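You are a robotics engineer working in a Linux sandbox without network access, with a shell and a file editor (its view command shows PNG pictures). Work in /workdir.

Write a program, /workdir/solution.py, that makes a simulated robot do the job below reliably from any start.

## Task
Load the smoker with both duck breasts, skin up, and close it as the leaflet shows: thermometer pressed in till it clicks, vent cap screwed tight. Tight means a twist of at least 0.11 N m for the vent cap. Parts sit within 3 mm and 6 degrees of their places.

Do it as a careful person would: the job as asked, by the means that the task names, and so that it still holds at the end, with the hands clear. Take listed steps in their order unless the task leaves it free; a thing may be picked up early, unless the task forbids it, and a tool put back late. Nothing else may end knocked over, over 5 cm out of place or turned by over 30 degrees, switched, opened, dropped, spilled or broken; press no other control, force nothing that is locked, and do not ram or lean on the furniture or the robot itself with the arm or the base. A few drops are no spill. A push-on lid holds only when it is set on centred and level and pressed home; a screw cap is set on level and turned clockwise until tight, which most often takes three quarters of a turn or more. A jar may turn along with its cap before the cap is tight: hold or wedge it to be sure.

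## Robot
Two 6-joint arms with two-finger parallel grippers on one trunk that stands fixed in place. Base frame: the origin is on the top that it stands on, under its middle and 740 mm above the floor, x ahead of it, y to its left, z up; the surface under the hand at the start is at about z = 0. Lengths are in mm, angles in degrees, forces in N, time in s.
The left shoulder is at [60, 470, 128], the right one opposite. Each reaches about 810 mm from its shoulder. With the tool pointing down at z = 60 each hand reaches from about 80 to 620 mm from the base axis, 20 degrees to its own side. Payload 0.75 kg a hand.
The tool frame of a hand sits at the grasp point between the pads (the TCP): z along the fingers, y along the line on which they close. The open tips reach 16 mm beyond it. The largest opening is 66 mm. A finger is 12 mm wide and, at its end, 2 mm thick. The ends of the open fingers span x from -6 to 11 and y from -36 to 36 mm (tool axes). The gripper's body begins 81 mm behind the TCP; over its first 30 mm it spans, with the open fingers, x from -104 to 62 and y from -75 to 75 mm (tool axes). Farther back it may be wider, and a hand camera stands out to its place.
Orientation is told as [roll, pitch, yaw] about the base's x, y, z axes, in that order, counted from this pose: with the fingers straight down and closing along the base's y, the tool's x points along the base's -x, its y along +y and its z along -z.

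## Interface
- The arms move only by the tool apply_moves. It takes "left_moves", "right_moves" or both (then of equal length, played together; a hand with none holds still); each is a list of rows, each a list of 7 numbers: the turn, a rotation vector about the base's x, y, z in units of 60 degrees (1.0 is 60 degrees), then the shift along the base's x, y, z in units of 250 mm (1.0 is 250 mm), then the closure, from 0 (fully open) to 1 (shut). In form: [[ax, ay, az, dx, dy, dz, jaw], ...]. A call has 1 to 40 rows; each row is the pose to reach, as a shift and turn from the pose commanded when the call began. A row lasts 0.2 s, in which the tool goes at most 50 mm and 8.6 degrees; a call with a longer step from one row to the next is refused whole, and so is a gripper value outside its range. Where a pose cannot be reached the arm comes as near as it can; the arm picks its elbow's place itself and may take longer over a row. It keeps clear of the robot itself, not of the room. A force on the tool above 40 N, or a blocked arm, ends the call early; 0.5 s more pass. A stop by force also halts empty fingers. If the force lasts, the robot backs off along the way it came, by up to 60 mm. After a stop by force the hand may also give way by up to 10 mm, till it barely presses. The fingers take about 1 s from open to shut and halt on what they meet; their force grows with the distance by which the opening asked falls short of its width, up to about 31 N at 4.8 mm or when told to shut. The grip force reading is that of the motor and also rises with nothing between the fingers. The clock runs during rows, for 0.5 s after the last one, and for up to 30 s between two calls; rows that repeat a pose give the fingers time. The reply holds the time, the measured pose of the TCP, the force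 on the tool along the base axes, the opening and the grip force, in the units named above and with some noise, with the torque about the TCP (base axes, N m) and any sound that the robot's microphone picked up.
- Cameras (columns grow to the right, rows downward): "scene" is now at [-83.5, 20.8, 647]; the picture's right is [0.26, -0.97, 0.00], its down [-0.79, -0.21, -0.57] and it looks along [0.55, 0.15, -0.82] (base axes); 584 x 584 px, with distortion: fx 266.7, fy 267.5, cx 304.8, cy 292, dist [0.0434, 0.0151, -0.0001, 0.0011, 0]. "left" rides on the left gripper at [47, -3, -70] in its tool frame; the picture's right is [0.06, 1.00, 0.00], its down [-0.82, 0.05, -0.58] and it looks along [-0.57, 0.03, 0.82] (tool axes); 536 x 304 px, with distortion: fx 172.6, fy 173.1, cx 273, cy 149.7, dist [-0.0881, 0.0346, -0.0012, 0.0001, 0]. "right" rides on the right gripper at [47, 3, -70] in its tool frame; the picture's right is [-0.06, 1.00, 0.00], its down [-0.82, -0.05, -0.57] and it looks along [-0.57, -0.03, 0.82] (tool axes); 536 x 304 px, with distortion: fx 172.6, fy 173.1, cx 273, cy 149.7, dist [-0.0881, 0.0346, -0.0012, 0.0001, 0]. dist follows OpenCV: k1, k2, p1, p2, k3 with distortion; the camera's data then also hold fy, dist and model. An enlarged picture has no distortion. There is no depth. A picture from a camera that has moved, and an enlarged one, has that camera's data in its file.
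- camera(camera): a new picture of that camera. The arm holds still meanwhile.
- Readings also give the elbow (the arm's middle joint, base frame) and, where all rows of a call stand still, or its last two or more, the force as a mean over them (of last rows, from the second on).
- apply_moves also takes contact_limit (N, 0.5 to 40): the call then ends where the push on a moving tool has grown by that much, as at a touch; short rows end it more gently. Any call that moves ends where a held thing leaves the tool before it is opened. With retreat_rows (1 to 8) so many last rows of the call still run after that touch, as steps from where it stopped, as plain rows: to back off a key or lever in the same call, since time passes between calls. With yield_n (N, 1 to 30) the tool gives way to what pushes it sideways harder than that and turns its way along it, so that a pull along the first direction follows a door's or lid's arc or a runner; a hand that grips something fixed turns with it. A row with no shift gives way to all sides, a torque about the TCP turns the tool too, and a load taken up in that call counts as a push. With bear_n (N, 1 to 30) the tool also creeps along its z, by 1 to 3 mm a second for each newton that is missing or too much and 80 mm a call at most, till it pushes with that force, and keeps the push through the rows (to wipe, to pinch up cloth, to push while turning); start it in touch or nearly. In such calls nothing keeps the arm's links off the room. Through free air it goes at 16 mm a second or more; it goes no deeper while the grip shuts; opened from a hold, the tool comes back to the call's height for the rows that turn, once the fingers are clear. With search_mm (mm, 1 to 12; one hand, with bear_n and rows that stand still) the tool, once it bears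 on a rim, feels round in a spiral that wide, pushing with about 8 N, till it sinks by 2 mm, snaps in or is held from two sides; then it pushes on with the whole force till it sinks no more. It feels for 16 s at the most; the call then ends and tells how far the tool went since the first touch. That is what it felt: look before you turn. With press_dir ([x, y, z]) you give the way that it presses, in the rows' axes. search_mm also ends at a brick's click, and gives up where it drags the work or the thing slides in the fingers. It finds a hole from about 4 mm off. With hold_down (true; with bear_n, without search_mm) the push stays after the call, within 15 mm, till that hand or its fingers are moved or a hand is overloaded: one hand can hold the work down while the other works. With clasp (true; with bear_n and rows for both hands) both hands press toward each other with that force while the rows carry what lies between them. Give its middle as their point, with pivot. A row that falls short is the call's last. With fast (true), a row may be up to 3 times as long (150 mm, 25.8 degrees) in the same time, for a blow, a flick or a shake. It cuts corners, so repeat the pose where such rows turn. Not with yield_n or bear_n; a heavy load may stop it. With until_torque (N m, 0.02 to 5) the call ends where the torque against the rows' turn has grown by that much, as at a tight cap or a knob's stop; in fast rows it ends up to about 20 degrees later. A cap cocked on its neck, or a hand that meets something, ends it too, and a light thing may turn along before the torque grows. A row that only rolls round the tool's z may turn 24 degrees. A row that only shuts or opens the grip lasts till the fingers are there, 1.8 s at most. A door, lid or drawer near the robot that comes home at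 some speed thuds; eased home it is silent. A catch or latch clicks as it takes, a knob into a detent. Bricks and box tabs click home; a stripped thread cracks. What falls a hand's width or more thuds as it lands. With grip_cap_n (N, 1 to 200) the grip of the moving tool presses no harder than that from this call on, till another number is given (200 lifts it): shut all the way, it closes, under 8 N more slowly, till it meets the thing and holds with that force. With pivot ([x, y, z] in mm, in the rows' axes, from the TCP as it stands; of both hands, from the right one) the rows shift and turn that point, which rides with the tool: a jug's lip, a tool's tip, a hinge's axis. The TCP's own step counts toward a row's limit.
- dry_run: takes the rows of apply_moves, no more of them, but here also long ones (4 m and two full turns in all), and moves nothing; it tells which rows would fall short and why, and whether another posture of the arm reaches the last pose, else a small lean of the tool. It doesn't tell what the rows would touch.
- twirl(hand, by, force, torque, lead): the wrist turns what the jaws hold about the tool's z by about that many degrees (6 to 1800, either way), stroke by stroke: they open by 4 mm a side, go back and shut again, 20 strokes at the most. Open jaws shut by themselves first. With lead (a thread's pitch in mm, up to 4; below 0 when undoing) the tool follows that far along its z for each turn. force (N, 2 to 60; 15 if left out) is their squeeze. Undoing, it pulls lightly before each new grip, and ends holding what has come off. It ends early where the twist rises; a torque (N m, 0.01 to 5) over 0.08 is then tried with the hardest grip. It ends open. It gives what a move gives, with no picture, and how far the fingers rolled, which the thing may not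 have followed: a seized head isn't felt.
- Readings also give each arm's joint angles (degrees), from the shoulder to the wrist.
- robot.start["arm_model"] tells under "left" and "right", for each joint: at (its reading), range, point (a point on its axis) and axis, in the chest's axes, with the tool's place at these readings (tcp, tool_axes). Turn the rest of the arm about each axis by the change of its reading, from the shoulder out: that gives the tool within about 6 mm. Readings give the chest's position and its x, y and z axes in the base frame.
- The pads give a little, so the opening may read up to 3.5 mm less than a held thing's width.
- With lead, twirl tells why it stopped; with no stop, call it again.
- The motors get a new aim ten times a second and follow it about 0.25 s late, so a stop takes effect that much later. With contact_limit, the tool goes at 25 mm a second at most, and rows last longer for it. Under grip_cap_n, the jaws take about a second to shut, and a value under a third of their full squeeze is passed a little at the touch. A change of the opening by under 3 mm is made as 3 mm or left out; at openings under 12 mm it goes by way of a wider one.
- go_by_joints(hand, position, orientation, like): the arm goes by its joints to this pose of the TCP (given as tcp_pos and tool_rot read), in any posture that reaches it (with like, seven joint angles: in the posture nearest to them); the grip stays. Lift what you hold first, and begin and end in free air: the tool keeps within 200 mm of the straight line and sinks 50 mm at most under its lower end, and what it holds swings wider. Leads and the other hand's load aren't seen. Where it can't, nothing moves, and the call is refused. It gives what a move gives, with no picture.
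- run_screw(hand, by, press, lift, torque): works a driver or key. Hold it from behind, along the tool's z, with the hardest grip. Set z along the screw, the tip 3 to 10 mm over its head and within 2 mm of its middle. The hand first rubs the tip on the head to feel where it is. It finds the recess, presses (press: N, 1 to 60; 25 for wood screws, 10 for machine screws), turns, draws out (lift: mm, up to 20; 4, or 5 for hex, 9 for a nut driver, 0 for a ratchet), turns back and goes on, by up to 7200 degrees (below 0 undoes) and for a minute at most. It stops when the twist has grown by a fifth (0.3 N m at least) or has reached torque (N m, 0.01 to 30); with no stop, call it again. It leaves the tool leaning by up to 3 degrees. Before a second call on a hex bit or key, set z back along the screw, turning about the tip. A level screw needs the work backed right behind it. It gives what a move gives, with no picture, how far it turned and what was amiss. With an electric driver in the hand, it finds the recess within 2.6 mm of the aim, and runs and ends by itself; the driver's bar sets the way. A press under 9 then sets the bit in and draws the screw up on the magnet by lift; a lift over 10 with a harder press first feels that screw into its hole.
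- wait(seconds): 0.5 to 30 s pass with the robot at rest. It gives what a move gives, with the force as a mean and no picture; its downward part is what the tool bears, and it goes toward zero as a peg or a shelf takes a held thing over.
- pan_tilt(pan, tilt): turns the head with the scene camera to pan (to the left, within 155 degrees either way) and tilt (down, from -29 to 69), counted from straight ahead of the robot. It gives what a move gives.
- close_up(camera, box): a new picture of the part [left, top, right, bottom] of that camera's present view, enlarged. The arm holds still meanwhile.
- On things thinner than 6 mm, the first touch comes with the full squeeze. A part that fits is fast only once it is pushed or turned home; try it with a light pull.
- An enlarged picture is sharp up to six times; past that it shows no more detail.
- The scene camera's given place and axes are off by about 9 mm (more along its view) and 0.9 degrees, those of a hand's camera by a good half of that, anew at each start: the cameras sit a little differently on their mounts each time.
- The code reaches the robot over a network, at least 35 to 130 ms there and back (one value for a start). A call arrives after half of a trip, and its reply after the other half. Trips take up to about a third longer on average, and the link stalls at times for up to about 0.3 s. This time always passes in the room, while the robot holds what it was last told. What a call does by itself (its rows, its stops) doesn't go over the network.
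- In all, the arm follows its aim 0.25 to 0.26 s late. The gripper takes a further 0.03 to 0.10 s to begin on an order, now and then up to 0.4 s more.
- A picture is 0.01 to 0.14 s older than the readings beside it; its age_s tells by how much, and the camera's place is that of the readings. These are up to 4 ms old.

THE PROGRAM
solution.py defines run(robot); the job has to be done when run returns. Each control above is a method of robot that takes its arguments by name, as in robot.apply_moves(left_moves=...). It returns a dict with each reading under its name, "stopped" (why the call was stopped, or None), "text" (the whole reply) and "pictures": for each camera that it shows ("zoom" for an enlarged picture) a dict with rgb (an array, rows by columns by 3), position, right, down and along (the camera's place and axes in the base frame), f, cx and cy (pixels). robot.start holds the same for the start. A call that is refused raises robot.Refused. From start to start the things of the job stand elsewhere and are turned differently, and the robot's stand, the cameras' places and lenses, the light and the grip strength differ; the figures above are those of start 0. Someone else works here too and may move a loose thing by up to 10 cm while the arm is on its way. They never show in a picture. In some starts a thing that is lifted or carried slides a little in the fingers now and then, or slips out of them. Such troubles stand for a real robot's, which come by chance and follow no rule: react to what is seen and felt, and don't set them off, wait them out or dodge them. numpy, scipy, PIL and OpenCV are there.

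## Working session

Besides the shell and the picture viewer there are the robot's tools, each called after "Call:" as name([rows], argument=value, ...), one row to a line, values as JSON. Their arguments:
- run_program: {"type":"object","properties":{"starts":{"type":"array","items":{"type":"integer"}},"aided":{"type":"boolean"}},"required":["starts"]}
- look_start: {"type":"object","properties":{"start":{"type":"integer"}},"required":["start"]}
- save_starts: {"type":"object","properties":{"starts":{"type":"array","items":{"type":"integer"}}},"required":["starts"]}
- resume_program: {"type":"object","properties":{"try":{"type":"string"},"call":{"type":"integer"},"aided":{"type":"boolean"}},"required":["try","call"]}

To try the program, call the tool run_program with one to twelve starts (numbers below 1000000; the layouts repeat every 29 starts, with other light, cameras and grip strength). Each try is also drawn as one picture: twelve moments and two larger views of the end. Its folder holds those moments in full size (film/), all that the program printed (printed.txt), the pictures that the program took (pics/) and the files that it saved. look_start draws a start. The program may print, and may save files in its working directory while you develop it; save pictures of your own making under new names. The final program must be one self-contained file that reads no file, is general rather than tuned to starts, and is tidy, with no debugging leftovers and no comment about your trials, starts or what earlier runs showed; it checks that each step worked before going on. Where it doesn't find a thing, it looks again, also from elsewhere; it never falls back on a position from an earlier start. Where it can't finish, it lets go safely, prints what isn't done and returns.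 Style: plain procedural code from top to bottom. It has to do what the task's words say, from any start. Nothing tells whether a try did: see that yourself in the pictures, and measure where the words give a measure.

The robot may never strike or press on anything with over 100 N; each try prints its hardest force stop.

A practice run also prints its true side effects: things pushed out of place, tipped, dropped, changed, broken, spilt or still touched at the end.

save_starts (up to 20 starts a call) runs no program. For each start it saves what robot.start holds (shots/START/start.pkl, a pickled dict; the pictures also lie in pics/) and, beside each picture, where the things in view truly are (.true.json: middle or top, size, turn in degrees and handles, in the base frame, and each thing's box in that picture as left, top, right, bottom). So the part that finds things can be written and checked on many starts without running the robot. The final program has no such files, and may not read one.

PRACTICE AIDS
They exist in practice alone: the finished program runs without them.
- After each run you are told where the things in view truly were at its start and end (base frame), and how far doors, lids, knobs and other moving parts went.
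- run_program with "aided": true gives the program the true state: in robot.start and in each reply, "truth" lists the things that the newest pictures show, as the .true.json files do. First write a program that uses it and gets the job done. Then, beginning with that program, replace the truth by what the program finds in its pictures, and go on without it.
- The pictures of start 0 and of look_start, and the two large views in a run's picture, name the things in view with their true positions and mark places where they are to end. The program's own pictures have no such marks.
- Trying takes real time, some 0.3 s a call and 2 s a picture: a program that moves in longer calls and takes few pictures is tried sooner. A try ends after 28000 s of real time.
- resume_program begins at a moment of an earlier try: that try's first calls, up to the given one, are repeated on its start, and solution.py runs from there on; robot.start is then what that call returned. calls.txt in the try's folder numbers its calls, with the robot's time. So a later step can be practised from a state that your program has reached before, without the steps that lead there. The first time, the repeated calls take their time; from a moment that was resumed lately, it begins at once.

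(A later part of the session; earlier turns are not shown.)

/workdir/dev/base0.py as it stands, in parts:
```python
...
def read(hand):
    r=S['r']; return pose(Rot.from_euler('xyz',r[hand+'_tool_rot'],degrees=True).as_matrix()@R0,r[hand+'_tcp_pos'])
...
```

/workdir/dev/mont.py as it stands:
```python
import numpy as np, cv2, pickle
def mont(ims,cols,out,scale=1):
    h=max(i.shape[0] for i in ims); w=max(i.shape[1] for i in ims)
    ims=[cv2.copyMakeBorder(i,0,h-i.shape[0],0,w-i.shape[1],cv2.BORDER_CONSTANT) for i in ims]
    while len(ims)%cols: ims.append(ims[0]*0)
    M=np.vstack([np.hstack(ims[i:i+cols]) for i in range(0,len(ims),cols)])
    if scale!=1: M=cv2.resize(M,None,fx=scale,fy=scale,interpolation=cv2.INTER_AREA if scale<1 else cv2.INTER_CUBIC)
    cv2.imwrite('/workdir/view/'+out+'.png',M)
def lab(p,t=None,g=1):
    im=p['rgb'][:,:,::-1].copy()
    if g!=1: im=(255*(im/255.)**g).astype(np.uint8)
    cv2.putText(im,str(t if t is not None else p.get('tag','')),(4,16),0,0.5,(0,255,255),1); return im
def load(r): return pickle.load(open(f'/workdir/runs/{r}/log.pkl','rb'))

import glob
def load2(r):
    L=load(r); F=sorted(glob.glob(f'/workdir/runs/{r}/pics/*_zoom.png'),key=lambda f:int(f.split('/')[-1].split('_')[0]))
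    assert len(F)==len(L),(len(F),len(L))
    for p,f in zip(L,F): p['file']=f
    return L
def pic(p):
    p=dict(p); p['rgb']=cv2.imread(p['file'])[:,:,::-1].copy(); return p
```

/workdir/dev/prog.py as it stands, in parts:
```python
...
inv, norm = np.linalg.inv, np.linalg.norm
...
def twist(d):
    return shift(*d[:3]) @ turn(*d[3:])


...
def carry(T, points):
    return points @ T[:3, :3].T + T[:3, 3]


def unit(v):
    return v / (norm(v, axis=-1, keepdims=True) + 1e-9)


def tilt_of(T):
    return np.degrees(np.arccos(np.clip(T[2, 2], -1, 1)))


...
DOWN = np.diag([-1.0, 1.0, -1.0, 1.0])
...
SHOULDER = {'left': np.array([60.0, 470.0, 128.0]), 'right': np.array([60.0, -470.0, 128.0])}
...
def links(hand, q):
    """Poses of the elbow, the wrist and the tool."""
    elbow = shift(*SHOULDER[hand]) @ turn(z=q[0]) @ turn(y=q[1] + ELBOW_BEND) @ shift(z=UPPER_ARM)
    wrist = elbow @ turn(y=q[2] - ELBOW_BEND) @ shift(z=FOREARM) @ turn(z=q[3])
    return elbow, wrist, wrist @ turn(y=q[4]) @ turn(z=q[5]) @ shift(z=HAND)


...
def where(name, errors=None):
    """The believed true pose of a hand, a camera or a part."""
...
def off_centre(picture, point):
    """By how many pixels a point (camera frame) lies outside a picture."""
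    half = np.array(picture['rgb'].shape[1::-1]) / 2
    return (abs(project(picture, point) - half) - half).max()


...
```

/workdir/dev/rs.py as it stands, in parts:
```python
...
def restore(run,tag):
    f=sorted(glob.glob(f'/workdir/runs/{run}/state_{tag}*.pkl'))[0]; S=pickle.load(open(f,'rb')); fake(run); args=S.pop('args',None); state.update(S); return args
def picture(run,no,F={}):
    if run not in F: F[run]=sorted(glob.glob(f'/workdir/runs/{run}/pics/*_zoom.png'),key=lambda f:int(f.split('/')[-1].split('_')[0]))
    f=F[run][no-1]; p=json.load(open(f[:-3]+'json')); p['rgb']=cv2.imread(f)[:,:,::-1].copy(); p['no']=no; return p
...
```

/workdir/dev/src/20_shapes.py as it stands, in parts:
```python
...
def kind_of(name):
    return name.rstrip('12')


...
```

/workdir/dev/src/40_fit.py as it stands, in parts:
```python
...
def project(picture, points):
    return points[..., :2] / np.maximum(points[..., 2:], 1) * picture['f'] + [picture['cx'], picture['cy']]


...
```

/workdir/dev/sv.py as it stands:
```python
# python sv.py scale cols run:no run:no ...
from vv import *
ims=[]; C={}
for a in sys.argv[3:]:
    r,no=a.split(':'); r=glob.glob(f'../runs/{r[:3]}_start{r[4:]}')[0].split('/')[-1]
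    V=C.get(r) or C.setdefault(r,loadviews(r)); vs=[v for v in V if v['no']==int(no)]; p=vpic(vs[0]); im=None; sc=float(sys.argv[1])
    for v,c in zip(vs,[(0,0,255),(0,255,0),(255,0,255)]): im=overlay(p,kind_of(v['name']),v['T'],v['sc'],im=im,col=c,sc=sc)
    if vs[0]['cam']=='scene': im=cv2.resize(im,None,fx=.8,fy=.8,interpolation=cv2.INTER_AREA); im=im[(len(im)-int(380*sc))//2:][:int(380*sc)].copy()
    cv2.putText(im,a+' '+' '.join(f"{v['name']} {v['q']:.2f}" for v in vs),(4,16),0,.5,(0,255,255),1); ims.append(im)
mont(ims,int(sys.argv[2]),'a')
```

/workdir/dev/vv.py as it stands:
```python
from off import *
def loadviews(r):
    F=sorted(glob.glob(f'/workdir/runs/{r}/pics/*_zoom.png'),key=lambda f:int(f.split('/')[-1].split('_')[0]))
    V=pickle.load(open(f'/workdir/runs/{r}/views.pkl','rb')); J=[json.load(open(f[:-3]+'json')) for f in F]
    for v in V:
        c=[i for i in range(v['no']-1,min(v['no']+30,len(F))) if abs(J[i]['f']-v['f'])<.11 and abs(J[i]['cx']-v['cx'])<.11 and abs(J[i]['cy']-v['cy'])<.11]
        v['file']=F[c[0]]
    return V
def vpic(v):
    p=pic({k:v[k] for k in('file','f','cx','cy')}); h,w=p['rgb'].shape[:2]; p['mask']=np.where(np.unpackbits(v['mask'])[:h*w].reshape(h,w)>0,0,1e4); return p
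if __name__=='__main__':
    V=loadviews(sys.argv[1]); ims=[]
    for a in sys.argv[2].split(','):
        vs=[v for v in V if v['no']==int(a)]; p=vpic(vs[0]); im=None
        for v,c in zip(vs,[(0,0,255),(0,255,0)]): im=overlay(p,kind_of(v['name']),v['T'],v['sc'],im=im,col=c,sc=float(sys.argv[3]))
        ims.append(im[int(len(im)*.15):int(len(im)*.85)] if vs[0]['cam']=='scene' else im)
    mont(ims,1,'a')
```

```bash
cd /workdir/dev; grep -E 'detect (thermo|holder)|see#[0-9]* . thermo' ../runs/028_start339/log.txt | head -5; cat raw.py; python - <<'E'
from rs import *
restore('028_start339','hunt_thermometer_scene_381')
pics=[picture('028_start339',k) for k in range(381,392)]
V=inv(where('scene camera')); c=carry(V,np.array([362,-381,22.]))
p=min(pics,key=lambda p:off_centre(p,c)); print(p['no'],off_centre(p,c),project(p,c))
p0=[picture('028_start339',k) for k in range(9,20)]; q=min(p0,key=lambda p:off_centre(p,c)); print(q['no'])
mont([p['rgb'][:,:,::-1],q['rgb'][:,:,::-1]],2,'a')
E
```

```text
[11]   detect thermometer scene #9 0.16 405.0 -587.0 7.8 yaw -88 tilt 65
[146]   detect thermometer scene #72 0.16 361.2 -623.1 1.0 yaw 4 tilt 60
[249]   detect thermometer scene #134 0.15 401.1 -588.6 7.5 yaw -88 tilt 65
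[314]   detect thermometer scene #175 0.16 396.2 -663.2 0.9 yaw 97 tilt 67
[702]   detect thermometer left #368 0.17 663.8 304.4 6.1 yaw 93 tilt 86
# python raw.py scale cols RUN_START:no ... raw pictures
from rs import *
sc=float(sys.argv[1]); cols=int(sys.argv[2]); ims=[]
for a in sys.argv[3:]:
    r,n=a.split(':'); r=r.replace('_','_start'); p=picture(r,int(n)); im=(255*(p['rgb'][:,:,::-1]/255.)**.8).astype(np.uint8); k=sc*536/im.shape[1]*(.567 if im.shape[0]>400 else 1)
    im=cv2.resize(im,None,fx=k,fy=k,interpolation=cv2.INTER_AREA); cv2.putText(im,a,(3,12),0,.4,(0,255,255),1); ims.append(im)
rows=[]; 
for i in range(0,len(ims),cols):
    H=max(x.shape[0] for x in ims[i:i+cols]); rows.append(np.hstack([np.pad(x,((0,H-x.shape[0]),(0,0),(0,0))) for x in ims[i:i+cols]]))
W=max(r.shape[1] for r in rows); cv2.imwrite('/workdir/view/a.png',np.vstack([np.pad(r,((0,0),(0,W-r.shape[1]),(0,0))) for r in rows]))
384 -169.53907909447923 [169.5 314.1]
12
```

View /workdir/view/a.png

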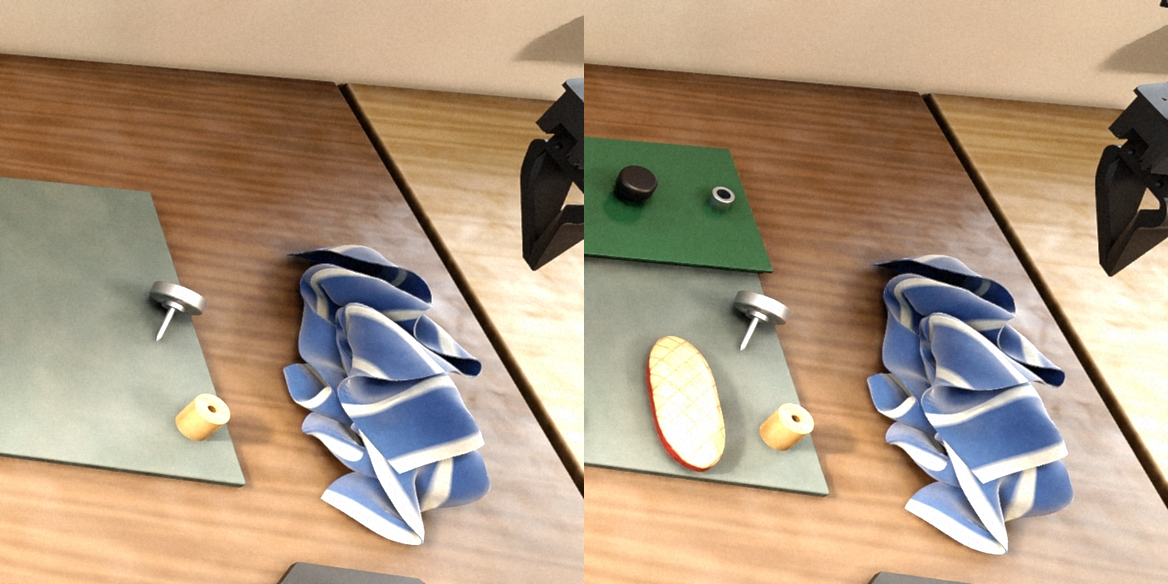

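```bash
cd /workdir/dev; f(){ awk -v a=$2 -v b=$3 '{t=substr($1,2)+0} t>=a&&t<=b' ../runs/028_start$1/log.txt | grep -vE 'jaw|LOCATE_PAN|TAKE_STOCK|see#[0-9]* s (pan|lid|tray|rack|duck|cap|thermo)' | cut -c1-125; }; f 324 66 152; echo; f 347 68 100 ; echo; f 347 160 230 | grep -v TRUE; f 325 70 90
```

```text
[70]   detect cup left #39 0.53 386.4 201.5 7.8 yaw -0 tilt 2
[70]   detect cup left #40 0.63 386.8 202.4 8.3 yaw -0 tilt 1
[70]   see#41 l cup ok q0.69 n116 m0.1 d -0.4 0.5 0.5 0.2 0.2 -0.0
[70] INSPECT cup True cpu 24
[70] LOCATE cup True cpu 24
[70] PLAN cup left table lean 0 140.0 60.0 0.0 -30 span 434
[77]   see#42 l cup ok q0.70 n119 m1.0 d -0.5 -0.0 1.6 0.2 0.2 0.0
[79]   see#43 l cup ok q0.70 n119 m0.7 d 0.3 0.5 0.6 0.3 0.1 0.0
[80]   see#44 l cup ok q0.63 n118 m0.4 d 0.0 0.4 -0.1 0.1 0.2 0.0
[84] CLOSE_IN cup left False cpu 26
[88] TAKE cup left False cpu 26
[92]   see#60 s puck ok q0.72 n63 m0.2 d 0.0 -0.0 0.1 0.1 -0.1 -0.0
[92]   detect rack scene #45 0.60 392.8 310.5 7.1 yaw 90 tilt 1
[92]   detect cup scene #45 0.56 389.2 205.1 4.8 yaw -0 tilt 1
[92]   hunt cup scene #45 0.34 376.2 283.6 59.1 yaw 2 tilt 63
[92]   hunt cup scene #45 0.46 368.3 366.2 67.7 yaw 2 tilt 56
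[92]   hunt cup scene #45 0.48 399.8 291.2 31.1 yaw 0 tilt 116
[92]   hunt cup scene #45 0.44 401.9 227.9 31.4 yaw 2 tilt 67
[92]   hunt cup scene #45 0.41 364.0 395.6 26.8 yaw -1 tilt 53
[92]   hunt cup scene #45 0.53 310.6 240.5 59.6 yaw -1 tilt 125
[92]   detect cup scene #45 0.51 318.2 -86.6 7.5 yaw 0 tilt 16
[92]   see#63 s cup ok q0.67 n117 m0.3 d 1.9 0.8 -2.3 0.6 -0.7 -0.0
[92] RECOVER cup True cpu 42
[92] TRUE cup 56.8 296.0 9.0 yaw -171 tilt 0 centre 386.0 205.0 17.0 | believed 58.5 296.6 6.2 tilt 1
[92]   off cup 302.3 2.2 1.0 xy 58.5 296.6 F 
[92]   off cup 302.3 2.2 1.0 xy 58.5 296.6 F 
[113]   detect cup left #65 0.50 386.7 201.3 8.0 yaw -0 tilt 3
[113]   hunt cup left #65 0.58 356.7 247.1 32.9 yaw 8 tilt 93
[113]   detect cup left #66 0.65 386.6 202.4 8.0 yaw -0 tilt 2
[113]   hunt cup left #66 0.54 355.9 259.5 29.1 yaw 0 tilt 80
[113]   see#67 l cup ok q0.70 n116 m0.2 d -0.4 1.0 0.5 1.2 0.1 -0.0
[113] INSPECT cup True cpu 49
[113] LOCATE cup True cpu 49
[113] PLAN cup none
[131]   see#83 s puck ok q0.71 n63 m0.2 d 0.0 -0.0 0.1 0.0 -0.1 0.0
[131]   detect cup scene #68 0.56 389.1 205.1 4.7 yaw 0 tilt 1
[131]   hunt cup scene #68 0.43 291.3 306.8 56.9 yaw 9 tilt 51
[131]   hunt cup scene #68 0.39 361.2 363.1 61.1 yaw 2 tilt 55
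[131]   hunt cup scene #68 0.52 387.9 280.5 17.4 yaw 0 tilt 64
[131]   hunt cup scene #68 0.41 401.5 223.2 34.7 yaw 5 tilt 106
[131]   hunt cup scene #68 0.46 389.9 382.2 25.7 yaw -2 tilt 57
[131]   hunt cup scene #68 0.55 317.4 257.1 21.9 yaw 3 tilt 55
[131]   detect cup scene #68 0.48 317.1 -91.3 8.2 yaw 0 tilt 16
[131]   see#85 s cup ok q0.66 n117 m0.2 d 1.1 0.5 -1.4 0.8 -0.5 -0.0
[131] RECOVER cup True cpu 70
[131] TRUE cup 56.8 296.0 9.0 yaw -171 tilt 0 centre 386.0 205.0 17.0 | believed 58.3 296.6 6.2 tilt 1
[131]   off cup 302.2 2.2 1.0 xy 58.3 296.6 F 
[131]   off cup 302.2 2.2 1.0 xy 58.3 296.6 F 
[150]   detect cup left #87 0.52 387.1 201.6 8.3 yaw -0 tilt 2
[150]   hunt cup left #87 0.52 386.3 202.4 9.8 yaw -0 tilt 2
[150]   detect cup left #88 0.62 386.8 203.0 8.6 yaw -0 tilt 1
[150]   hunt cup left #88 0.63 386.7 203.0 8.8 yaw 0 tilt 1
[150]   see#89 l cup ok q0.68 n116 m0.1 d -0.3 0.4 -0.2 0.3 0.0 -0.0
[150] INSPECT cup True cpu 75
[150] LOCATE cup True cpu 75
[150] PLAN cup none
[150] NUDGE cup None cpu 85

[71]   detect cup left #39 0.58 261.9 146.7 7.4 yaw -0 tilt 2
[71]   detect cup left #40 0.76 261.6 148.3 8.3 yaw -0 tilt 1
[71]   see#41 l cup ok q0.85 n116 m0.0 d -0.1 0.3 0.1 0.1 0.1 0.0
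[71] INSPECT cup True cpu 24
[71] LOCATE cup True cpu 24
[71] PLAN cup left table lean 0 140.0 90.0 0.0 -15 span 395
[80]   see#42 l cup ok q0.78 n119 m0.4 d -0.2 -0.8 0.2 -0.1 -0.1 0.0
[81]   see#43 l cup FAIL q0.01 n119 m0.1 d 0.2 0.1 -0.0 0.0 -0.0 0.0
[81]   see#43 l cup FAIL q0.02 n118 m0.9 d 4.4 1.1 0.8 -0.1 -0.1 0.0
[81] CLOSE_IN cup left False cpu 28
[85] TAKE cup left False cpu 28
[89]   see#59 s puck ok q0.79 n64 m0.2 d 0.6 0.2 -0.7 0.0 -0.1 -0.0
[89]   detect cup scene #44 0.63 333.7 202.6 4.7 yaw 0 tilt 0
[89]   see#61 s cup ok q0.76 n116 m0.0 d -0.3 -0.3 -0.0 -0.0 -0.3 0.0
[89] RECOVER cup True cpu 30
[89] TRUE cup -58.7 257.1 9.0 yaw 46 tilt 0 centre 332.0 199.0 17.0 | believed -56.3 260.7 4.7 tilt 0
[89]   off cup 266.8 0.7 0.5 xy -56.3 260.7 F 
[89]   off cup 266.8 0.7 0.5 xy -56.3 260.7 F 
[98]   detect cup left #63 0.65 332.4 198.0 7.3 yaw -0 tilt 1
[98]   detect cup left #64 0.78 332.3 199.1 8.0 yaw -0 tilt 1
[98]   see#65 l cup ok q0.83 n116 m0.0 d -0.2 0.3 -0.0 0.2 -0.1 -0.0
[98] INSPECT cup True cpu 32
[98] LOCATE cup True cpu 32
[98] PLAN cup left seat lean 16 0.0 0.0 4.0 0 span 340

[160]   detect puck left #91 0.68 430.0 180.9 5.3 yaw -0 tilt 3
[160]   detect puck left #92 0.39 430.4 180.0 7.4 yaw 143 tilt 26
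[160]   see#93 l puck ok q0.69 n52 m0.4 d 0.1 0.1 2.0 1.3 0.6 0.6
[160] INSPECT puck True cpu 37
[160] LOCATE puck True cpu 37
[160] PLAN puck left seat lean 16 0.0 0.0 9.2 0 span 420
[169]   see#94 l puck FAIL q0.42 n61 m1.2 d 2.3 -2.8 -0.6 -0.3 -0.4 0.0
[169]   see#94 l puck ok q0.50 n61 m1.4 d 2.4 -2.7 -2.0 3.4 1.3 -0.1
[171]   see#95 l puck FAIL q0.42 n60 m1.1 d 0.0 0.1 1.6 -0.1 -0.1 0.1
[171]   see#95 l puck FAIL q0.44 n60 m0.6 d 0.0 0.2 1.9 -0.4 -0.4 0.1
[171] CLOSE_IN puck left False cpu 38
[175] TAKE puck left False cpu 38
[181]   detect puck scene #96 0.66 432.6 188.2 3.5 yaw -0 tilt 1
[181]   see#112 s puck ok q0.79 n64 m0.3 d 0.7 0.1 -1.2 0.1 -0.6 0.0
[181] RECOVER puck True cpu 41
[181]   off puck 279.6 -6.6 1.8 xy 42.8 276.3 F 
[181]   off puck 279.6 -6.6 1.8 xy 42.8 276.3 F 
[190]   detect puck left #114 0.67 429.8 181.0 5.3 yaw -0 tilt 3
[190]   detect puck left #115 0.37 430.7 179.8 6.5 yaw 143 tilt 20
[190]   see#116 l puck ok q0.69 n52 m1.0 d 0.3 0.1 2.9 2.3 5.5 0.4
[190] INSPECT puck True cpu 42
[190] LOCATE puck True cpu 42
[190] PLAN puck left seat lean 16 0.0 0.0 9.2 30 span 401
[199]   see#117 l puck FAIL q0.40 n61 m1.1 d 0.6 -3.5 -0.4 -0.7 -0.2 -0.1
[199]   see#117 l puck FAIL q0.42 n61 m1.0 d 1.1 -4.2 -1.5 -1.4 -1.3 0.0
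[199] CLOSE_IN puck left False cpu 43
[202] TAKE puck left False cpu 43
[208]   detect puck scene #118 0.66 432.7 188.3 3.5 yaw -0 tilt 1
[208]   see#134 s puck ok q0.79 n64 m0.3 d 0.7 0.0 -1.1 0.1 -0.6 0.0
[208] RECOVER puck True cpu 46
[208]   off puck 279.6 -6.7 1.8 xy 42.8 276.3 F 
[208]   off puck 279.6 -6.7 1.8 xy 42.8 276.3 F 
[217]   detect puck left #136 0.67 429.9 181.0 5.0 yaw -0 tilt 3
[217]   detect puck left #137 0.41 430.6 180.1 7.4 yaw 143 tilt 25
[217]   see#138 l puck ok q0.68 n52 m0.4 d 0.2 0.1 1.6 1.5 0.7 0.6
[217] INSPECT puck True cpu 48
[217] LOCATE puck True cpu 48
[217] PLAN puck left seat lean 16 0.0 0.0 9.2 -105 span 413
[227]   see#139 l puck FAIL q0.36 n60 m1.0 d 0.0 2.6 0.9 0.3 -0.1 0.1
[227]   see#139 l puck FAIL q0.43 n61 m1.2 d 0.5 4.5 -3.4 0.1 -1.3 -0.1
[227] CLOSE_IN puck left False cpu 49
[230] TAKE puck left False cpu 49
[79]   see#42 l cup ok q0.80 n120 m2.0 d 0.1 4.5 -2.9 0.7 -0.2 0.1
[81]   see#43 l cup FAIL q0.06 n118 m0.2 d -0.1 0.4 -0.0 0.0 -0.0 0.0
[81]   see#43 l cup FAIL q0.11 n118 m1.8 d 9.6 0.8 1.6 -0.3 0.7 -0.0
[81] CLOSE_IN cup left False cpu 23
[84] TAKE cup left False cpu 23
[87]   see#59 s puck ok q0.75 n64 m0.2 d 0.6 0.5 -0.7 0.1 -0.1 -0.0
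[87]   detect cup scene #44 0.66 256.1 443.7 5.7 yaw 0 tilt 1
[87]   see#61 s cup ok q0.79 n117 m0.1 d -0.3 -0.6 0.4 0.3 -0.2 -0.0
[87] RECOVER cup True cpu 26
[87] TRUE cup 60.2 228.9 9.0 yaw -26 tilt 0 centre 255.0 439.0 17.0 | believed 61.3 230.4 5.6 tilt 1
[87]   off cup 238.4 1.6 1.0 xy 61.3 230.4 F 
[87]   off cup 238.4 1.6 1.0 xy 61.3 230.4 F 
```

```bash
cd /workdir/dev; python raw.py 0.8 3 028_347:91 028_347:92 028_324:44 && cp ../view/a.png ../view/b.png; python sv.py 0.8 3 028_347:93 028_347:94 028_347:95; python - <<'E'
import cv2,numpy as np
a,b=cv2.imread('/workdir/view/a.png'),cv2.imread('/workdir/view/b.png'); w=min(a.shape[1],b.shape[1]); cv2.imwrite('/workdir/view/a.png',np.vstack([b[:,:w],a[:,:w]]))
E
```

```text
(no output)
```

View /workdir/view/a.png

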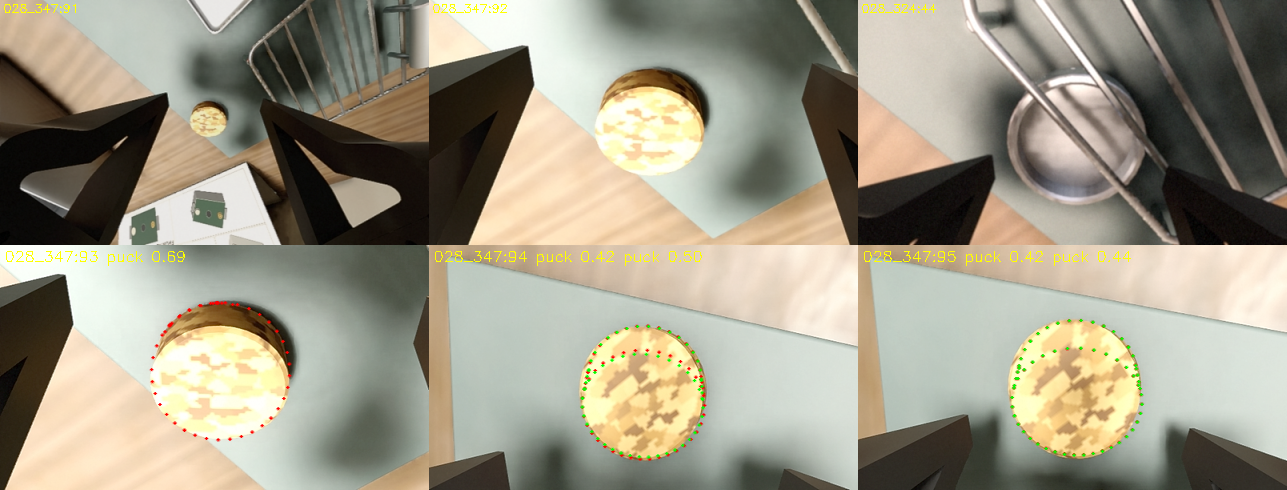

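```bash
cd /workdir/dev; cat t19.py | head -30; python t19.py 028; for s in 325 329; do grep -E 'TRUE (rack|duck|tray)|IN_PLACE (rack|duck)|MEND' ../runs/028_start$s/log.txt | grep -v centre | awk '{t=substr($1,2)+0} t>230&&t<520' | cut -c1-100 | sed 's/ cpu.*//; s/tilt [0-9]*//g' | head -32 | paste - - ; done
```

```text
# final true offsets, against the pan and against the part beneath
from off import *
import re
rows=[]
for d in sorted(sum((glob.glob(f'/workdir/runs/{p}_start*') for p in sys.argv[1:]),[])):
    TR={}
    if not os.path.exists(d+'/log.txt'): continue
    for l in open(d+'/log.txt'):
        w=l.split()
        if len(w)>8 and w[1]=='TRUE' and 'centre' not in w:
            n=w[2]; x,y,z=map(float,w[3:6]); n=n if 'duck' not in n else 'duck+' if x>0 else 'duck-'
            TR[n]=(x,y,z,(float(w[7])+90)%180-90)
    if not {'tray','rack','duck+','duck-'}<=TR.keys(): continue
    T={n:shift(*v[:3])@turn(z=v[3]) for n,v in TR.items()}
    def o(a,b,x=0): return norm((inv(T[b] if b else np.eye(4))@T[a])[:2,3]-[x,0])
    r=[o('tray',None),o('rack',None),o('rack','tray'),o('duck+',None,50),o('duck-',None,-50),o('duck+','rack',50),o('duck-','rack',-50)]; rows.append(r); print(d[-12:],np.array(r),np.array([TR[n][3] for n in('tray','rack','duck+','duck-')]))
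print('tray/pan rack/pan rack/tray duck/pan x2 duck/rack x2: rms',np.sqrt((np.array(rows)**2).mean(0)),'max',np.max(rows,0))
028_start319 [1.  2.2 1.4 1.  1.3 1.3 1. ] [-1.  0.  0.  0.]
028_start321 [0.  0.  0.  0.  1.4 0.9 1. ] [1. 1. 1. 1.]
028_start322 [0.  0.9 0.9 0.9 1.5 2.6 1.8] [ 0. -1.  0. -1.]
028_start324 [2.2 1.  3.2 1.  1.  0.1 2. ] [0. 0. 0. 0.]
028_start325 [2.  2.2 0.9 1.7 1.5 0.6 1. ] [0. 0. 0. 0.]
028_start328 [1.4 1.  1.  0.9 1.5 1.  2. ] [ 0. -1.  0. -1.]
028_start329 [2.2 1.  1.4 1.9 1.9 1.1 2. ] [0. 0. 0. 1.]
028_start334 [2.  2.2 1.  1.4 2.  1.  1. ] [0. 0. 1. 0.]
028_start336 [2.  1.  0.9 0.8 0.8 1.4 1.2] [0. 0. 0. 0.]
028_start339 [2.  1.  1.  0.9 2.9 0.1 3. ] [0. 0. 0. 0.]
028_start344 [1.4 1.  2.2 0.6 0.9 1.3 1.8] [0. 0. 1. 0.]
028_start347 [1.  1.4 0.9 1.4 1.6 1.3 1.1] [0. 0. 1. 0.]
tray/pan rack/pan rack/tray duck/pan x2 duck/rack x2: rms [1.6 1.4 1.5 1.2 1.6 1.2 1.7] max [2.2 2.2 3.2 1.9 2.9 2.6 3. ]
[248] IN_PLACE rack True	[248] TRUE rack 0.0 -0.0 34.0 yaw 179  | believed 0.4 -0.5 34.6 
[315] IN_PLACE duck1 True	[315] TRUE duck2 -49.9 2.0 62.0 yaw 0  | believed -50.2 1.1 62.1 
[315] IN_PLACE rack False	[338] MEND ['rack', 'duck1'] False
[376] IN_PLACE rack False	[376] TRUE rack -0.8 0.6 34.0 yaw 179  | believed 0.5 -0.0 34.1 
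[376] IN_PLACE rack True	[419] IN_PLACE duck1 True
[419] TRUE duck2 -50.5 1.2 62.0 yaw 0  | believed -50.2 0.9 62.1 	[419] IN_PLACE rack False
[443] MEND ['rack', 'duck1'] False	[484] IN_PLACE rack True
[484] TRUE rack -1.4 -0.2 34.0 yaw 179  | believed -0.3 -0.8 34.2 	[519] IN_PLACE duck1 True
[519] TRUE duck2 -50.5 1.2 62.0 yaw -1  | believed -50.5 0.8 62.4 	[519] IN_PLACE rack True
[244] IN_PLACE rack True	[244] TRUE rack 0.2 -1.0 34.0 yaw 180  | believed 1.8 -0.7 33.9 
[318] IN_PLACE duck1 False	[318] TRUE duck1 -48.6 -2.2 62.0 yaw 3  | believed -48.2 -2.7 62.6 
[318] IN_PLACE duck1 False	[372] IN_PLACE duck1 False
[372] TRUE duck1 -47.8 -1.0 62.0 yaw 1  | believed -47.7 -0.9 62.5 	[372] IN_PLACE duck1 False
[424] IN_PLACE duck1 True	[424] TRUE duck1 -48.1 0.0 62.0 yaw 1  | believed -48.1 -0.5 62.5 
[424] IN_PLACE rack False	[479] MEND ['rack', 'duck1'] False
```

View /workdir/runs/028_start339/film.png

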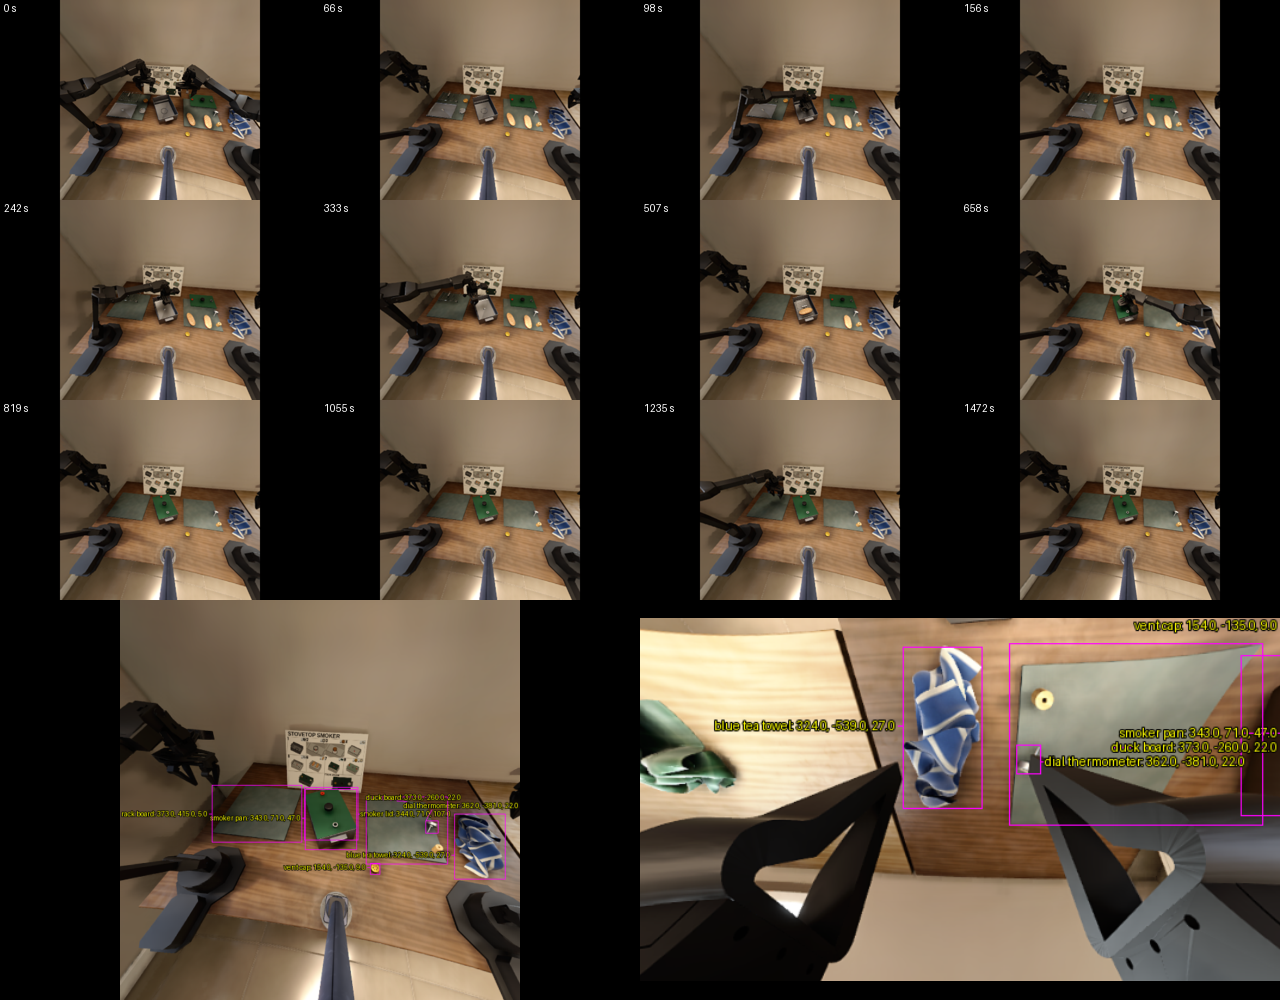

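```bash
cd /workdir/dev; cat > t30.py <<'E'
# errors at release and after it, in the base frame and the pan frame
from off import *
np.set_printoptions(precision=2)
R={}
for d in sorted(sum((glob.glob(f'/workdir/runs/{p}_start*') for p in sys.argv[1:]),[])):
    if not os.path.exists(d+'/views.pkl'): continue
    L=open(d+'/log.txt').read().split('\n'); V=pickle.load(open(d+'/views.pkl','rb')); pans={v['no']:v['W'] for v in V if v['name']=='pan'}; rel=None; no=0
    for i,l in enumerate(L):
        w=l.split()
        if len(w)<4: continue
        if w[1].startswith('see#') and w[3]=='pan' and int(w[1][4:]) in pans: no=int(w[1][4:])
        if w[1]=='PUT' and w[3]=='True':
            o=[x.split() for x in L[i-3:i] if ' off ' in x]; rel=np.array(o[-1][7:9],float) if o else None
        if w[1]=='SEATED' and kind_of(w[2]) in('tray','rack','duck') and rel is not None:
            c=[x.split() for x in L[i+1:i+3] if 'TRUE '+w[2][:4] in x and len(x.split())>13]
            if not c: continue
            t=min(c,key=lambda x:norm(np.array(x[3:5],float)-np.array(x[12:14],float))); T,B=np.array(t[3:5],float),np.array(t[12:14],float)
            if norm(T-B)>6: continue
            W=pans[no]; ray=unit(W[:2,3]-[-83,20]); M=np.array([ray,[-ray[1],ray[0]]])@W[:2,:2]
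            R.setdefault(kind_of(w[2]),[]).append(np.r_[B-T,M@(B-T),T-rel,M@(T-rel),B-rel,M@(B-rel),w[3]=='left'])
for k,r in R.items():
    r=np.array(r); print(k,len(r),'\n  est-true pan',r[:,:2].mean(0),r[:,:2].std(0),'ray',r[:,2:4].mean(0),r[:,2:4].std(0),'\n  true-release pan',r[:,4:6].mean(0),r[:,4:6].std(0),'ray',r[:,6:8].mean(0),r[:,6:8].std(0),'\n  est-release pan',r[:,8:10].mean(0),r[:,8:10].std(0),'ray',r[:,10:12].mean(0),r[:,10:12].std(0))
E
python t30.py 025 026 028
```

```text
tray 45 
  est-true pan [-0.18 -0.05] [0.57 0.51] ray [-0.17 -0.02] [0.53 0.55] 
  true-release pan [ 0.5  -0.26] [1.18 0.93] ray [ 0.29 -0.4 ] [1.21 0.93] 
  est-release pan [ 0.33 -0.32] [1.12 0.94] ray [ 0.12 -0.42] [1.2  0.83]
rack 45 
  est-true pan [0.54 0.03] [0.81 0.62] ray [0.76 0.09] [0.7  0.51] 
  true-release pan [-0.36 -0.09] [0.74 0.63] ray [-0.38 -0.23] [0.79 0.5 ] 
  est-release pan [ 0.18 -0.07] [0.52 0.61] ray [ 0.38 -0.13] [0.58 0.44]
duck 84 
  est-true pan [ 0.03 -0.  ] [0.46 0.65] ray [ 0.12 -0.01] [0.54 0.57] 
  true-release pan [0.06 0.09] [0.96 1.11] ray [-0.19  0.08] [1.14 0.92] 
  est-release pan [0.09 0.09] [0.79 0.82] ray [-0.07  0.07] [0.9  0.69]
```

```bash
cd /workdir/dev; f(){ awk -v a=$2 -v b=$3 '{t=substr($1,2)+0} t>=a&&t<=b' ../runs/028_start$1/log.txt | grep -E 'off (duck|rack)|jaw|see.* rack|PUT|TRUE' | cut -c1-100 | sed 's/np.float64//; s/ cpu.*//' | uniq; }; f 325 296 315 | paste - -; f 325 402 419 | paste - -
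```

```text
[301]   off duck1 0.3 40.6 0.3 xy -49.6 0.1 F (-5.2, (0.07))	[303]   off duck1 0.3 6.7 0.4 xy -49.9 0.1 F (3.7, (0.07))
[306]   off duck1 0.4 2.5 0.4 xy -49.7 0.3 F (-1.6, (0.07))	[306] PUT duck1 True
[308]   jaw l 58 -> 57.6 F0.1 moved -0.1 0.2 -0.1	[311]   jaw l 66 -> 65.6 F0.0 moved 0.3 0.3 2.3
[315]   off duck1 1.4 0.3 1.2 xy -50.2 1.4 F 	[315]   off duck1 1.7 0.3 1.1 xy -50.2 1.4 F 
[315]   off duck1 1.2 0.1 0.3 xy -50.2 1.1 F 	[315]   off duck1 1.5 0.1 0.5 xy -50.2 1.1 F 
[315]   off duck1 1.2 0.1 0.3 xy -50.2 1.1 F 	[315]   off duck1 1.5 0.1 0.5 xy -50.2 1.1 F 
[315] TRUE duck2 -49.9 2.0 62.0 yaw 0 tilt 0 | believed -50.2 1.1 62.1 tilt 0	[315]   see#200 s rack ok q0.63 n176 m1.2 d 0.6 0.7 -0.3 0.1 0.1 -0.1
[315]   off rack 1.0 0.7 0.4 xy 1.0 0.1 F 	[315]   off rack 2.8 0.7 0.2 xy 1.0 0.1 F 
[315]   see#201 s rack ok q0.65 n176 m0.9 d 0.2 0.0 -0.3 0.0 0.1 0.0	[315]   off rack 1.3 0.4 0.4 xy 1.3 0.1 F 
[315]   off rack 3.1 0.4 0.2 xy 1.3 0.1 F 	
[402]   off duck1 0.4 40.2 0.3 xy -49.8 -0.5 F (-4.5, (0.07))	[406]   off duck1 0.7 9.0 0.7 xy -50.6 -0.3 F (-6.4, (0.06))
[408]   off duck1 0.6 7.2 0.4 xy -50.5 -0.0 F (-1.4, (0.06))	[410]   off duck1 0.6 1.8 0.3 xy -50.5 0.0 F (3.3, (0.06))
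[410] PUT duck1 True	[412]   jaw l 58 -> 57.6 F0.0 moved -0.1 0.2 -0.9
[415]   jaw l 66 -> 65.6 F0.1 moved 0.0 0.1 0.2	[419]   off duck1 0.5 0.1 1.4 xy -50.0 0.5 F 
[419]   off duck1 0.9 0.1 1.4 xy -50.0 0.5 F 	[419]   off duck1 0.9 0.1 0.3 xy -50.2 0.9 F 
[419]   off duck1 1.3 0.1 0.3 xy -50.2 0.9 F 	[419]   off duck1 0.9 0.1 0.3 xy -50.2 0.9 F 
[419]   off duck1 1.3 0.1 0.3 xy -50.2 0.9 F 	[419] TRUE duck2 -50.5 1.2 62.0 yaw 0 tilt 0 | believed -50.2 0.9 62.1 tilt 0
[419]   see#283 s rack ok q0.74 n164 m1.2 d 1.1 0.4 -1.0 0.3 0.1 -0.1	[419]   off rack 1.1 -0.2 0.4 xy 1.1 -0.1 F 
[419]   off rack 3.2 -0.2 0.4 xy 1.1 -0.1 F 	[419]   see#284 s rack ok q0.70 n175 m1.0 d 0.3 0.0 -0.3 0.0 0.2 -0.0
[419]   off rack 1.3 -0.2 0.4 xy 1.3 -0.1 F 	[419]   off rack 3.3 -0.2 0.3 xy 1.3 -0.1 F 
```

```bash
cd /workdir/dev; cat > t31.py <<'E'
from off import *
np.set_printoptions(precision=1)
rows=[]
for d in sorted(sum((glob.glob(f'/workdir/runs/{p}_start*') for p in sys.argv[2:]),[])):
    if not os.path.exists(d+'/views.pkl'): continue
    L=open(d+'/log.txt').read().split('\n'); V=pickle.load(open(d+'/views.pkl','rb')); D=pickle.load(open(d+'/drv.pkl','rb')); no=0; rel=None
    for i,l in enumerate(L):
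        w=l.split()
        if len(w)<4: continue
        if w[1].startswith('see#'): no=int(w[1][4:])
        if w[1]=='PUT' and w[3]=='True' and w[2].startswith(sys.argv[1]):
            vs=[v for v in V if v['no']<=no]; A=[v for v in vs if v['name']==w[2]][-1]; Pn=[v for v in vs if v['name']=='pan'][-1]['W']; h=A['held']; t=float(w[0][1:-1])
            k=max(j for j,x in enumerate(D) if x[h][4]<=t+.5); tool=links(h,D[k][h][1])[2]; rel=(A['W'],Pn,h,tool,[x for x in L[i-3:i] if ' off ' in x][-1].split(),L[i+1].split()[-3:],(links(h,D[k+1][h][1])[2]-tool)[:3,3])
        if w[1]=='SEATED' and w[2].startswith(sys.argv[1]) and rel:
            W,Pn,h,tool,o,mv,jm=rel; vs=[v for v in V if v['no']<=no]; B=[v for v in vs if v['name']==w[2]][-1]['W']; P2=[v for v in vs if v['name']=='pan'][-1]['W']
            dd=Pn[:3,:3]@((inv(P2)@B)-(inv(Pn)@W))[:3,3]; ax=unit(tool[:2,0]); M=np.array([ax,[ax[1],-ax[0]]]); out=unit((tool[:3,3]-SHOULDER[h])[:2]); O=np.array([out,[-out[1],out[0]]])
            rows.append(np.r_[M@dd[:2],O@dd[:2],float(o[4]),M@W[:2,2]*57,float(o[10][1:-1]),tilt_of(tool@DOWN),M@jm[:2],jm[2],np.degrees(np.arccos(ax@out))]); rel=None
R=np.array(rows); R=R[norm(R[:,:2],axis=1)<6]
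print('dx dy(tool) | drad dtan | up tiltx tilty Fz lean jawx jawy jawz axis'); print(R.mean(0)); print(R.std(0)); print(np.round(np.corrcoef(R.T)[:4]*100).astype(int)); print(R[np.argsort(-norm(R[:,:2],axis=1))[:10]])
E
python t31.py tray 025 026 028; python t31.py duck 025 026 028 | head -7
```

```text
dx dy(tool) | drad dtan | up tiltx tilty Fz lean jawx jawy jawz axis
[ -0.3  -0.1   0.4  -0.2   1.4   0.    0.   -1.3   5.7  -0.3  -0.1   1.  157.1]
[ 1.1  1.   1.   1.1  0.9  0.5  0.2  4.6  5.2  0.9  0.6  2.4 28.7]
[[100 -33 -94 -44   7  -4  -2   8   8  14  16  -3  -6]
 [-33 100  33  91  -2  -1  38  -3  11  -3  30   6 -20]
 [-94  33 100  39 -11   4   5 -13  -4 -19 -16   6   9]
 [-44  91  39 100  -9   8  35 -11   6  -7  27   9  -3]]
[[ -3.5   0.7   2.9   2.1   0.5  -0.6  -0.1  -2.    7.   -1.1  -0.7   0.3 156.3]
 [  0.5  -3.2  -0.1  -3.2   1.7   0.1  -0.1  -3.2   0.9   0.1  -0.9   4.6 172.7]
 [ -2.7  -0.8   2.6  -1.2   0.5  -0.1  -0.2  -5.9   1.9  -0.6  -0.2   3.5 170.1]
 [ -2.7  -0.3   2.7  -0.1   1.5   0.8   0.   -3.6   3.6  -0.9  -0.2   4.2 175.7]
 [ -1.6   1.8   1.9   1.6   0.8   0.7   0.4  -5.6   8.4  -0.5   0.    6.3 170.7]
 [ -1.9   1.1   1.3   1.8   2.4   0.4   0.1  -4.6   2.1  -0.9   0.8   3.5 156.8]
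 [  1.2  -1.8  -0.7  -2.1   0.3  -0.3   0.1  -5.5   2.8  -0.    0.1   3.9 164.2]
 [ -2.   -0.6   1.9  -1.    1.   -0.8  -0.   -2.1   1.9  -1.7  -0.7   1.6 168.8]
 [  0.1  -2.    0.4  -2.    0.5   0.3  -0.2  -2.5   1.2  -0.1  -0.1  -1.  167.3]
 [  0.6  -1.8  -0.5  -1.8   1.3  -0.    0.1  -2.4   8.3  -1.7  -0.9   2.3 175.5]]
dx dy(tool) | drad dtan | up tiltx tilty Fz lean jawx jawy jawz axis
[  0.4  -0.1  -0.2  -0.2   1.9  -0.    0.   -1.3  12.6  -0.1  -0.1   0.6 138.5]
[ 0.7  0.8  0.7  0.8  0.6  0.4  0.3  3.4 11.1  0.6  0.6  1.5 37.1]
[[100  22 -72 -17 -27  10  10   4  -5  10  11 -12  -9]
 [ 22 100 -42  29   3 -12   5  -7  -7   4   1  10  -9]
 [-72 -42 100 -12  19   6 -11  -7  23  -7 -26  -3 -22]
 [-17  29 -12 100  -6  -7   1   0 -19 -10  20  25   5]]
```

```bash
cd /workdir/dev; cat > t32.py <<'E'
# direct fits in the last pictures before a release against the estimate after it
from vv import *
state['random']=np.random.default_rng(0); np.set_printoptions(precision=2)
rows=[]; K=sys.argv[1]
def refit(v,sd):
    root=np.diag(sd); k=kind_of(v['name']); c,_,s=fit([(vpic(v),EDGES[k])],v['T'],root,SOLIDS[k],v['sc'],((True,1.6),(False,1.2),(False,.9))); return v['T']@twist(root@c),len(s)
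for d in sorted(sum((glob.glob(f'/workdir/runs/{p}_start*') for p in sys.argv[2:]),[])):
    if not os.path.exists(d+'/views.pkl'): continue
    L=open(d+'/log.txt').read().split('\n'); V=loadviews(d.split('/')[-1]); no=0; rel=None
    for i,l in enumerate(L):
        w=l.split()
        if len(w)<4: continue
        if w[1].startswith('see#'): no=int(w[1][4:])
        if w[1]=='PUT' and w[3]=='True' and w[2].startswith(K):
            vs=[v for v in V if no-1<=v['no']<=no]; rel=[]
            A=[v for v in vs if v['name']==w[2]][-1]; Pn=[v for v in vs if v['name']=='pan'][-1]['W']; rel.append((inv(Pn)@A['W'])[:3,3])
            for n in(no-1,no):
                a=[v for v in vs if v['no']==n and v['name']==w[2]][-1]; p=[v for v in vs if v['no']==n and v['name']=='pan'][-1]
                Ta,na=refit(a,[1.5,1.5,1,.4,.4,.5]); Tp,n2=refit(p,[1.5,1.5,1,.2,.2,.3]); rel.append((inv(Tp)@Ta)[:3,3])
        if w[1]=='SEATED' and w[2].startswith(K) and rel:
            vs=[v for v in V if v['no']<=no]; B=(inv([v for v in vs if v['name']=='pan'][-1]['W'])@[v for v in vs if v['name']==w[2]][-1]['W'])[:3,3]
            rows.append(np.concatenate([(B-r)[:2] for r in rel])); rel=None
R=np.array(rows); R=R[norm(R[:,:2],axis=1)<6]; print(len(R),'after minus: ekf | hand direct | scene direct'); print(R.mean(0),R.std(0)); print(R[np.argsort(-norm(R[:,:2],axis=1))[:10]].round(1))
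E
python t32.py tray 025 026 028; python t32.py duck 026 028 | head -6
```

```text
45 after minus: ekf | hand direct | scene direct
[ 0.32 -0.32  0.26 -0.47  0.19 -0.23] [1.1  0.94 1.12 0.88 1.13 0.96]
[[ 3.6 -0.2  3.3 -0.8  3.6 -0.2]
 [ 1.9 -2.6  1.9 -3.2  1.9 -2.5]
 [-0.8 -2.7 -0.8 -2.8 -0.9 -2.9]
 [ 0.3 -2.7  0.8 -1.8  0.2 -2.9]
 [ 2.4 -0.3  2.3 -0.3  2.2  0. ]
 [ 2.1  0.6  2.6  0.2  2.   0.7]
 [-0.9  2.  -0.7  1.7 -0.7  2. ]
 [-0.7 -2.  -0.4 -2.  -1.1  0.1]
 [ 1.3 -1.6  0.9 -0.8  1.3 -2.1]
 [ 1.6 -1.   1.7 -0.4  1.4 -0.9]]
60 after minus: ekf | hand direct | scene direct
[ 0.14  0.09  0.4   0.01 -0.09  0.02] [0.76 0.83 1.   0.89 0.76 0.97]
[[ 3.5 -0.1  3.5 -0.4  3.4  0. ]
 [ 1.2  2.7  1.   0.2  1.5  3.1]
 [ 2.2 -0.5  3.1  0.3  1.7 -0.7]
 [ 1.9  0.9  2.2 -0.2  1.7  1.2]
```

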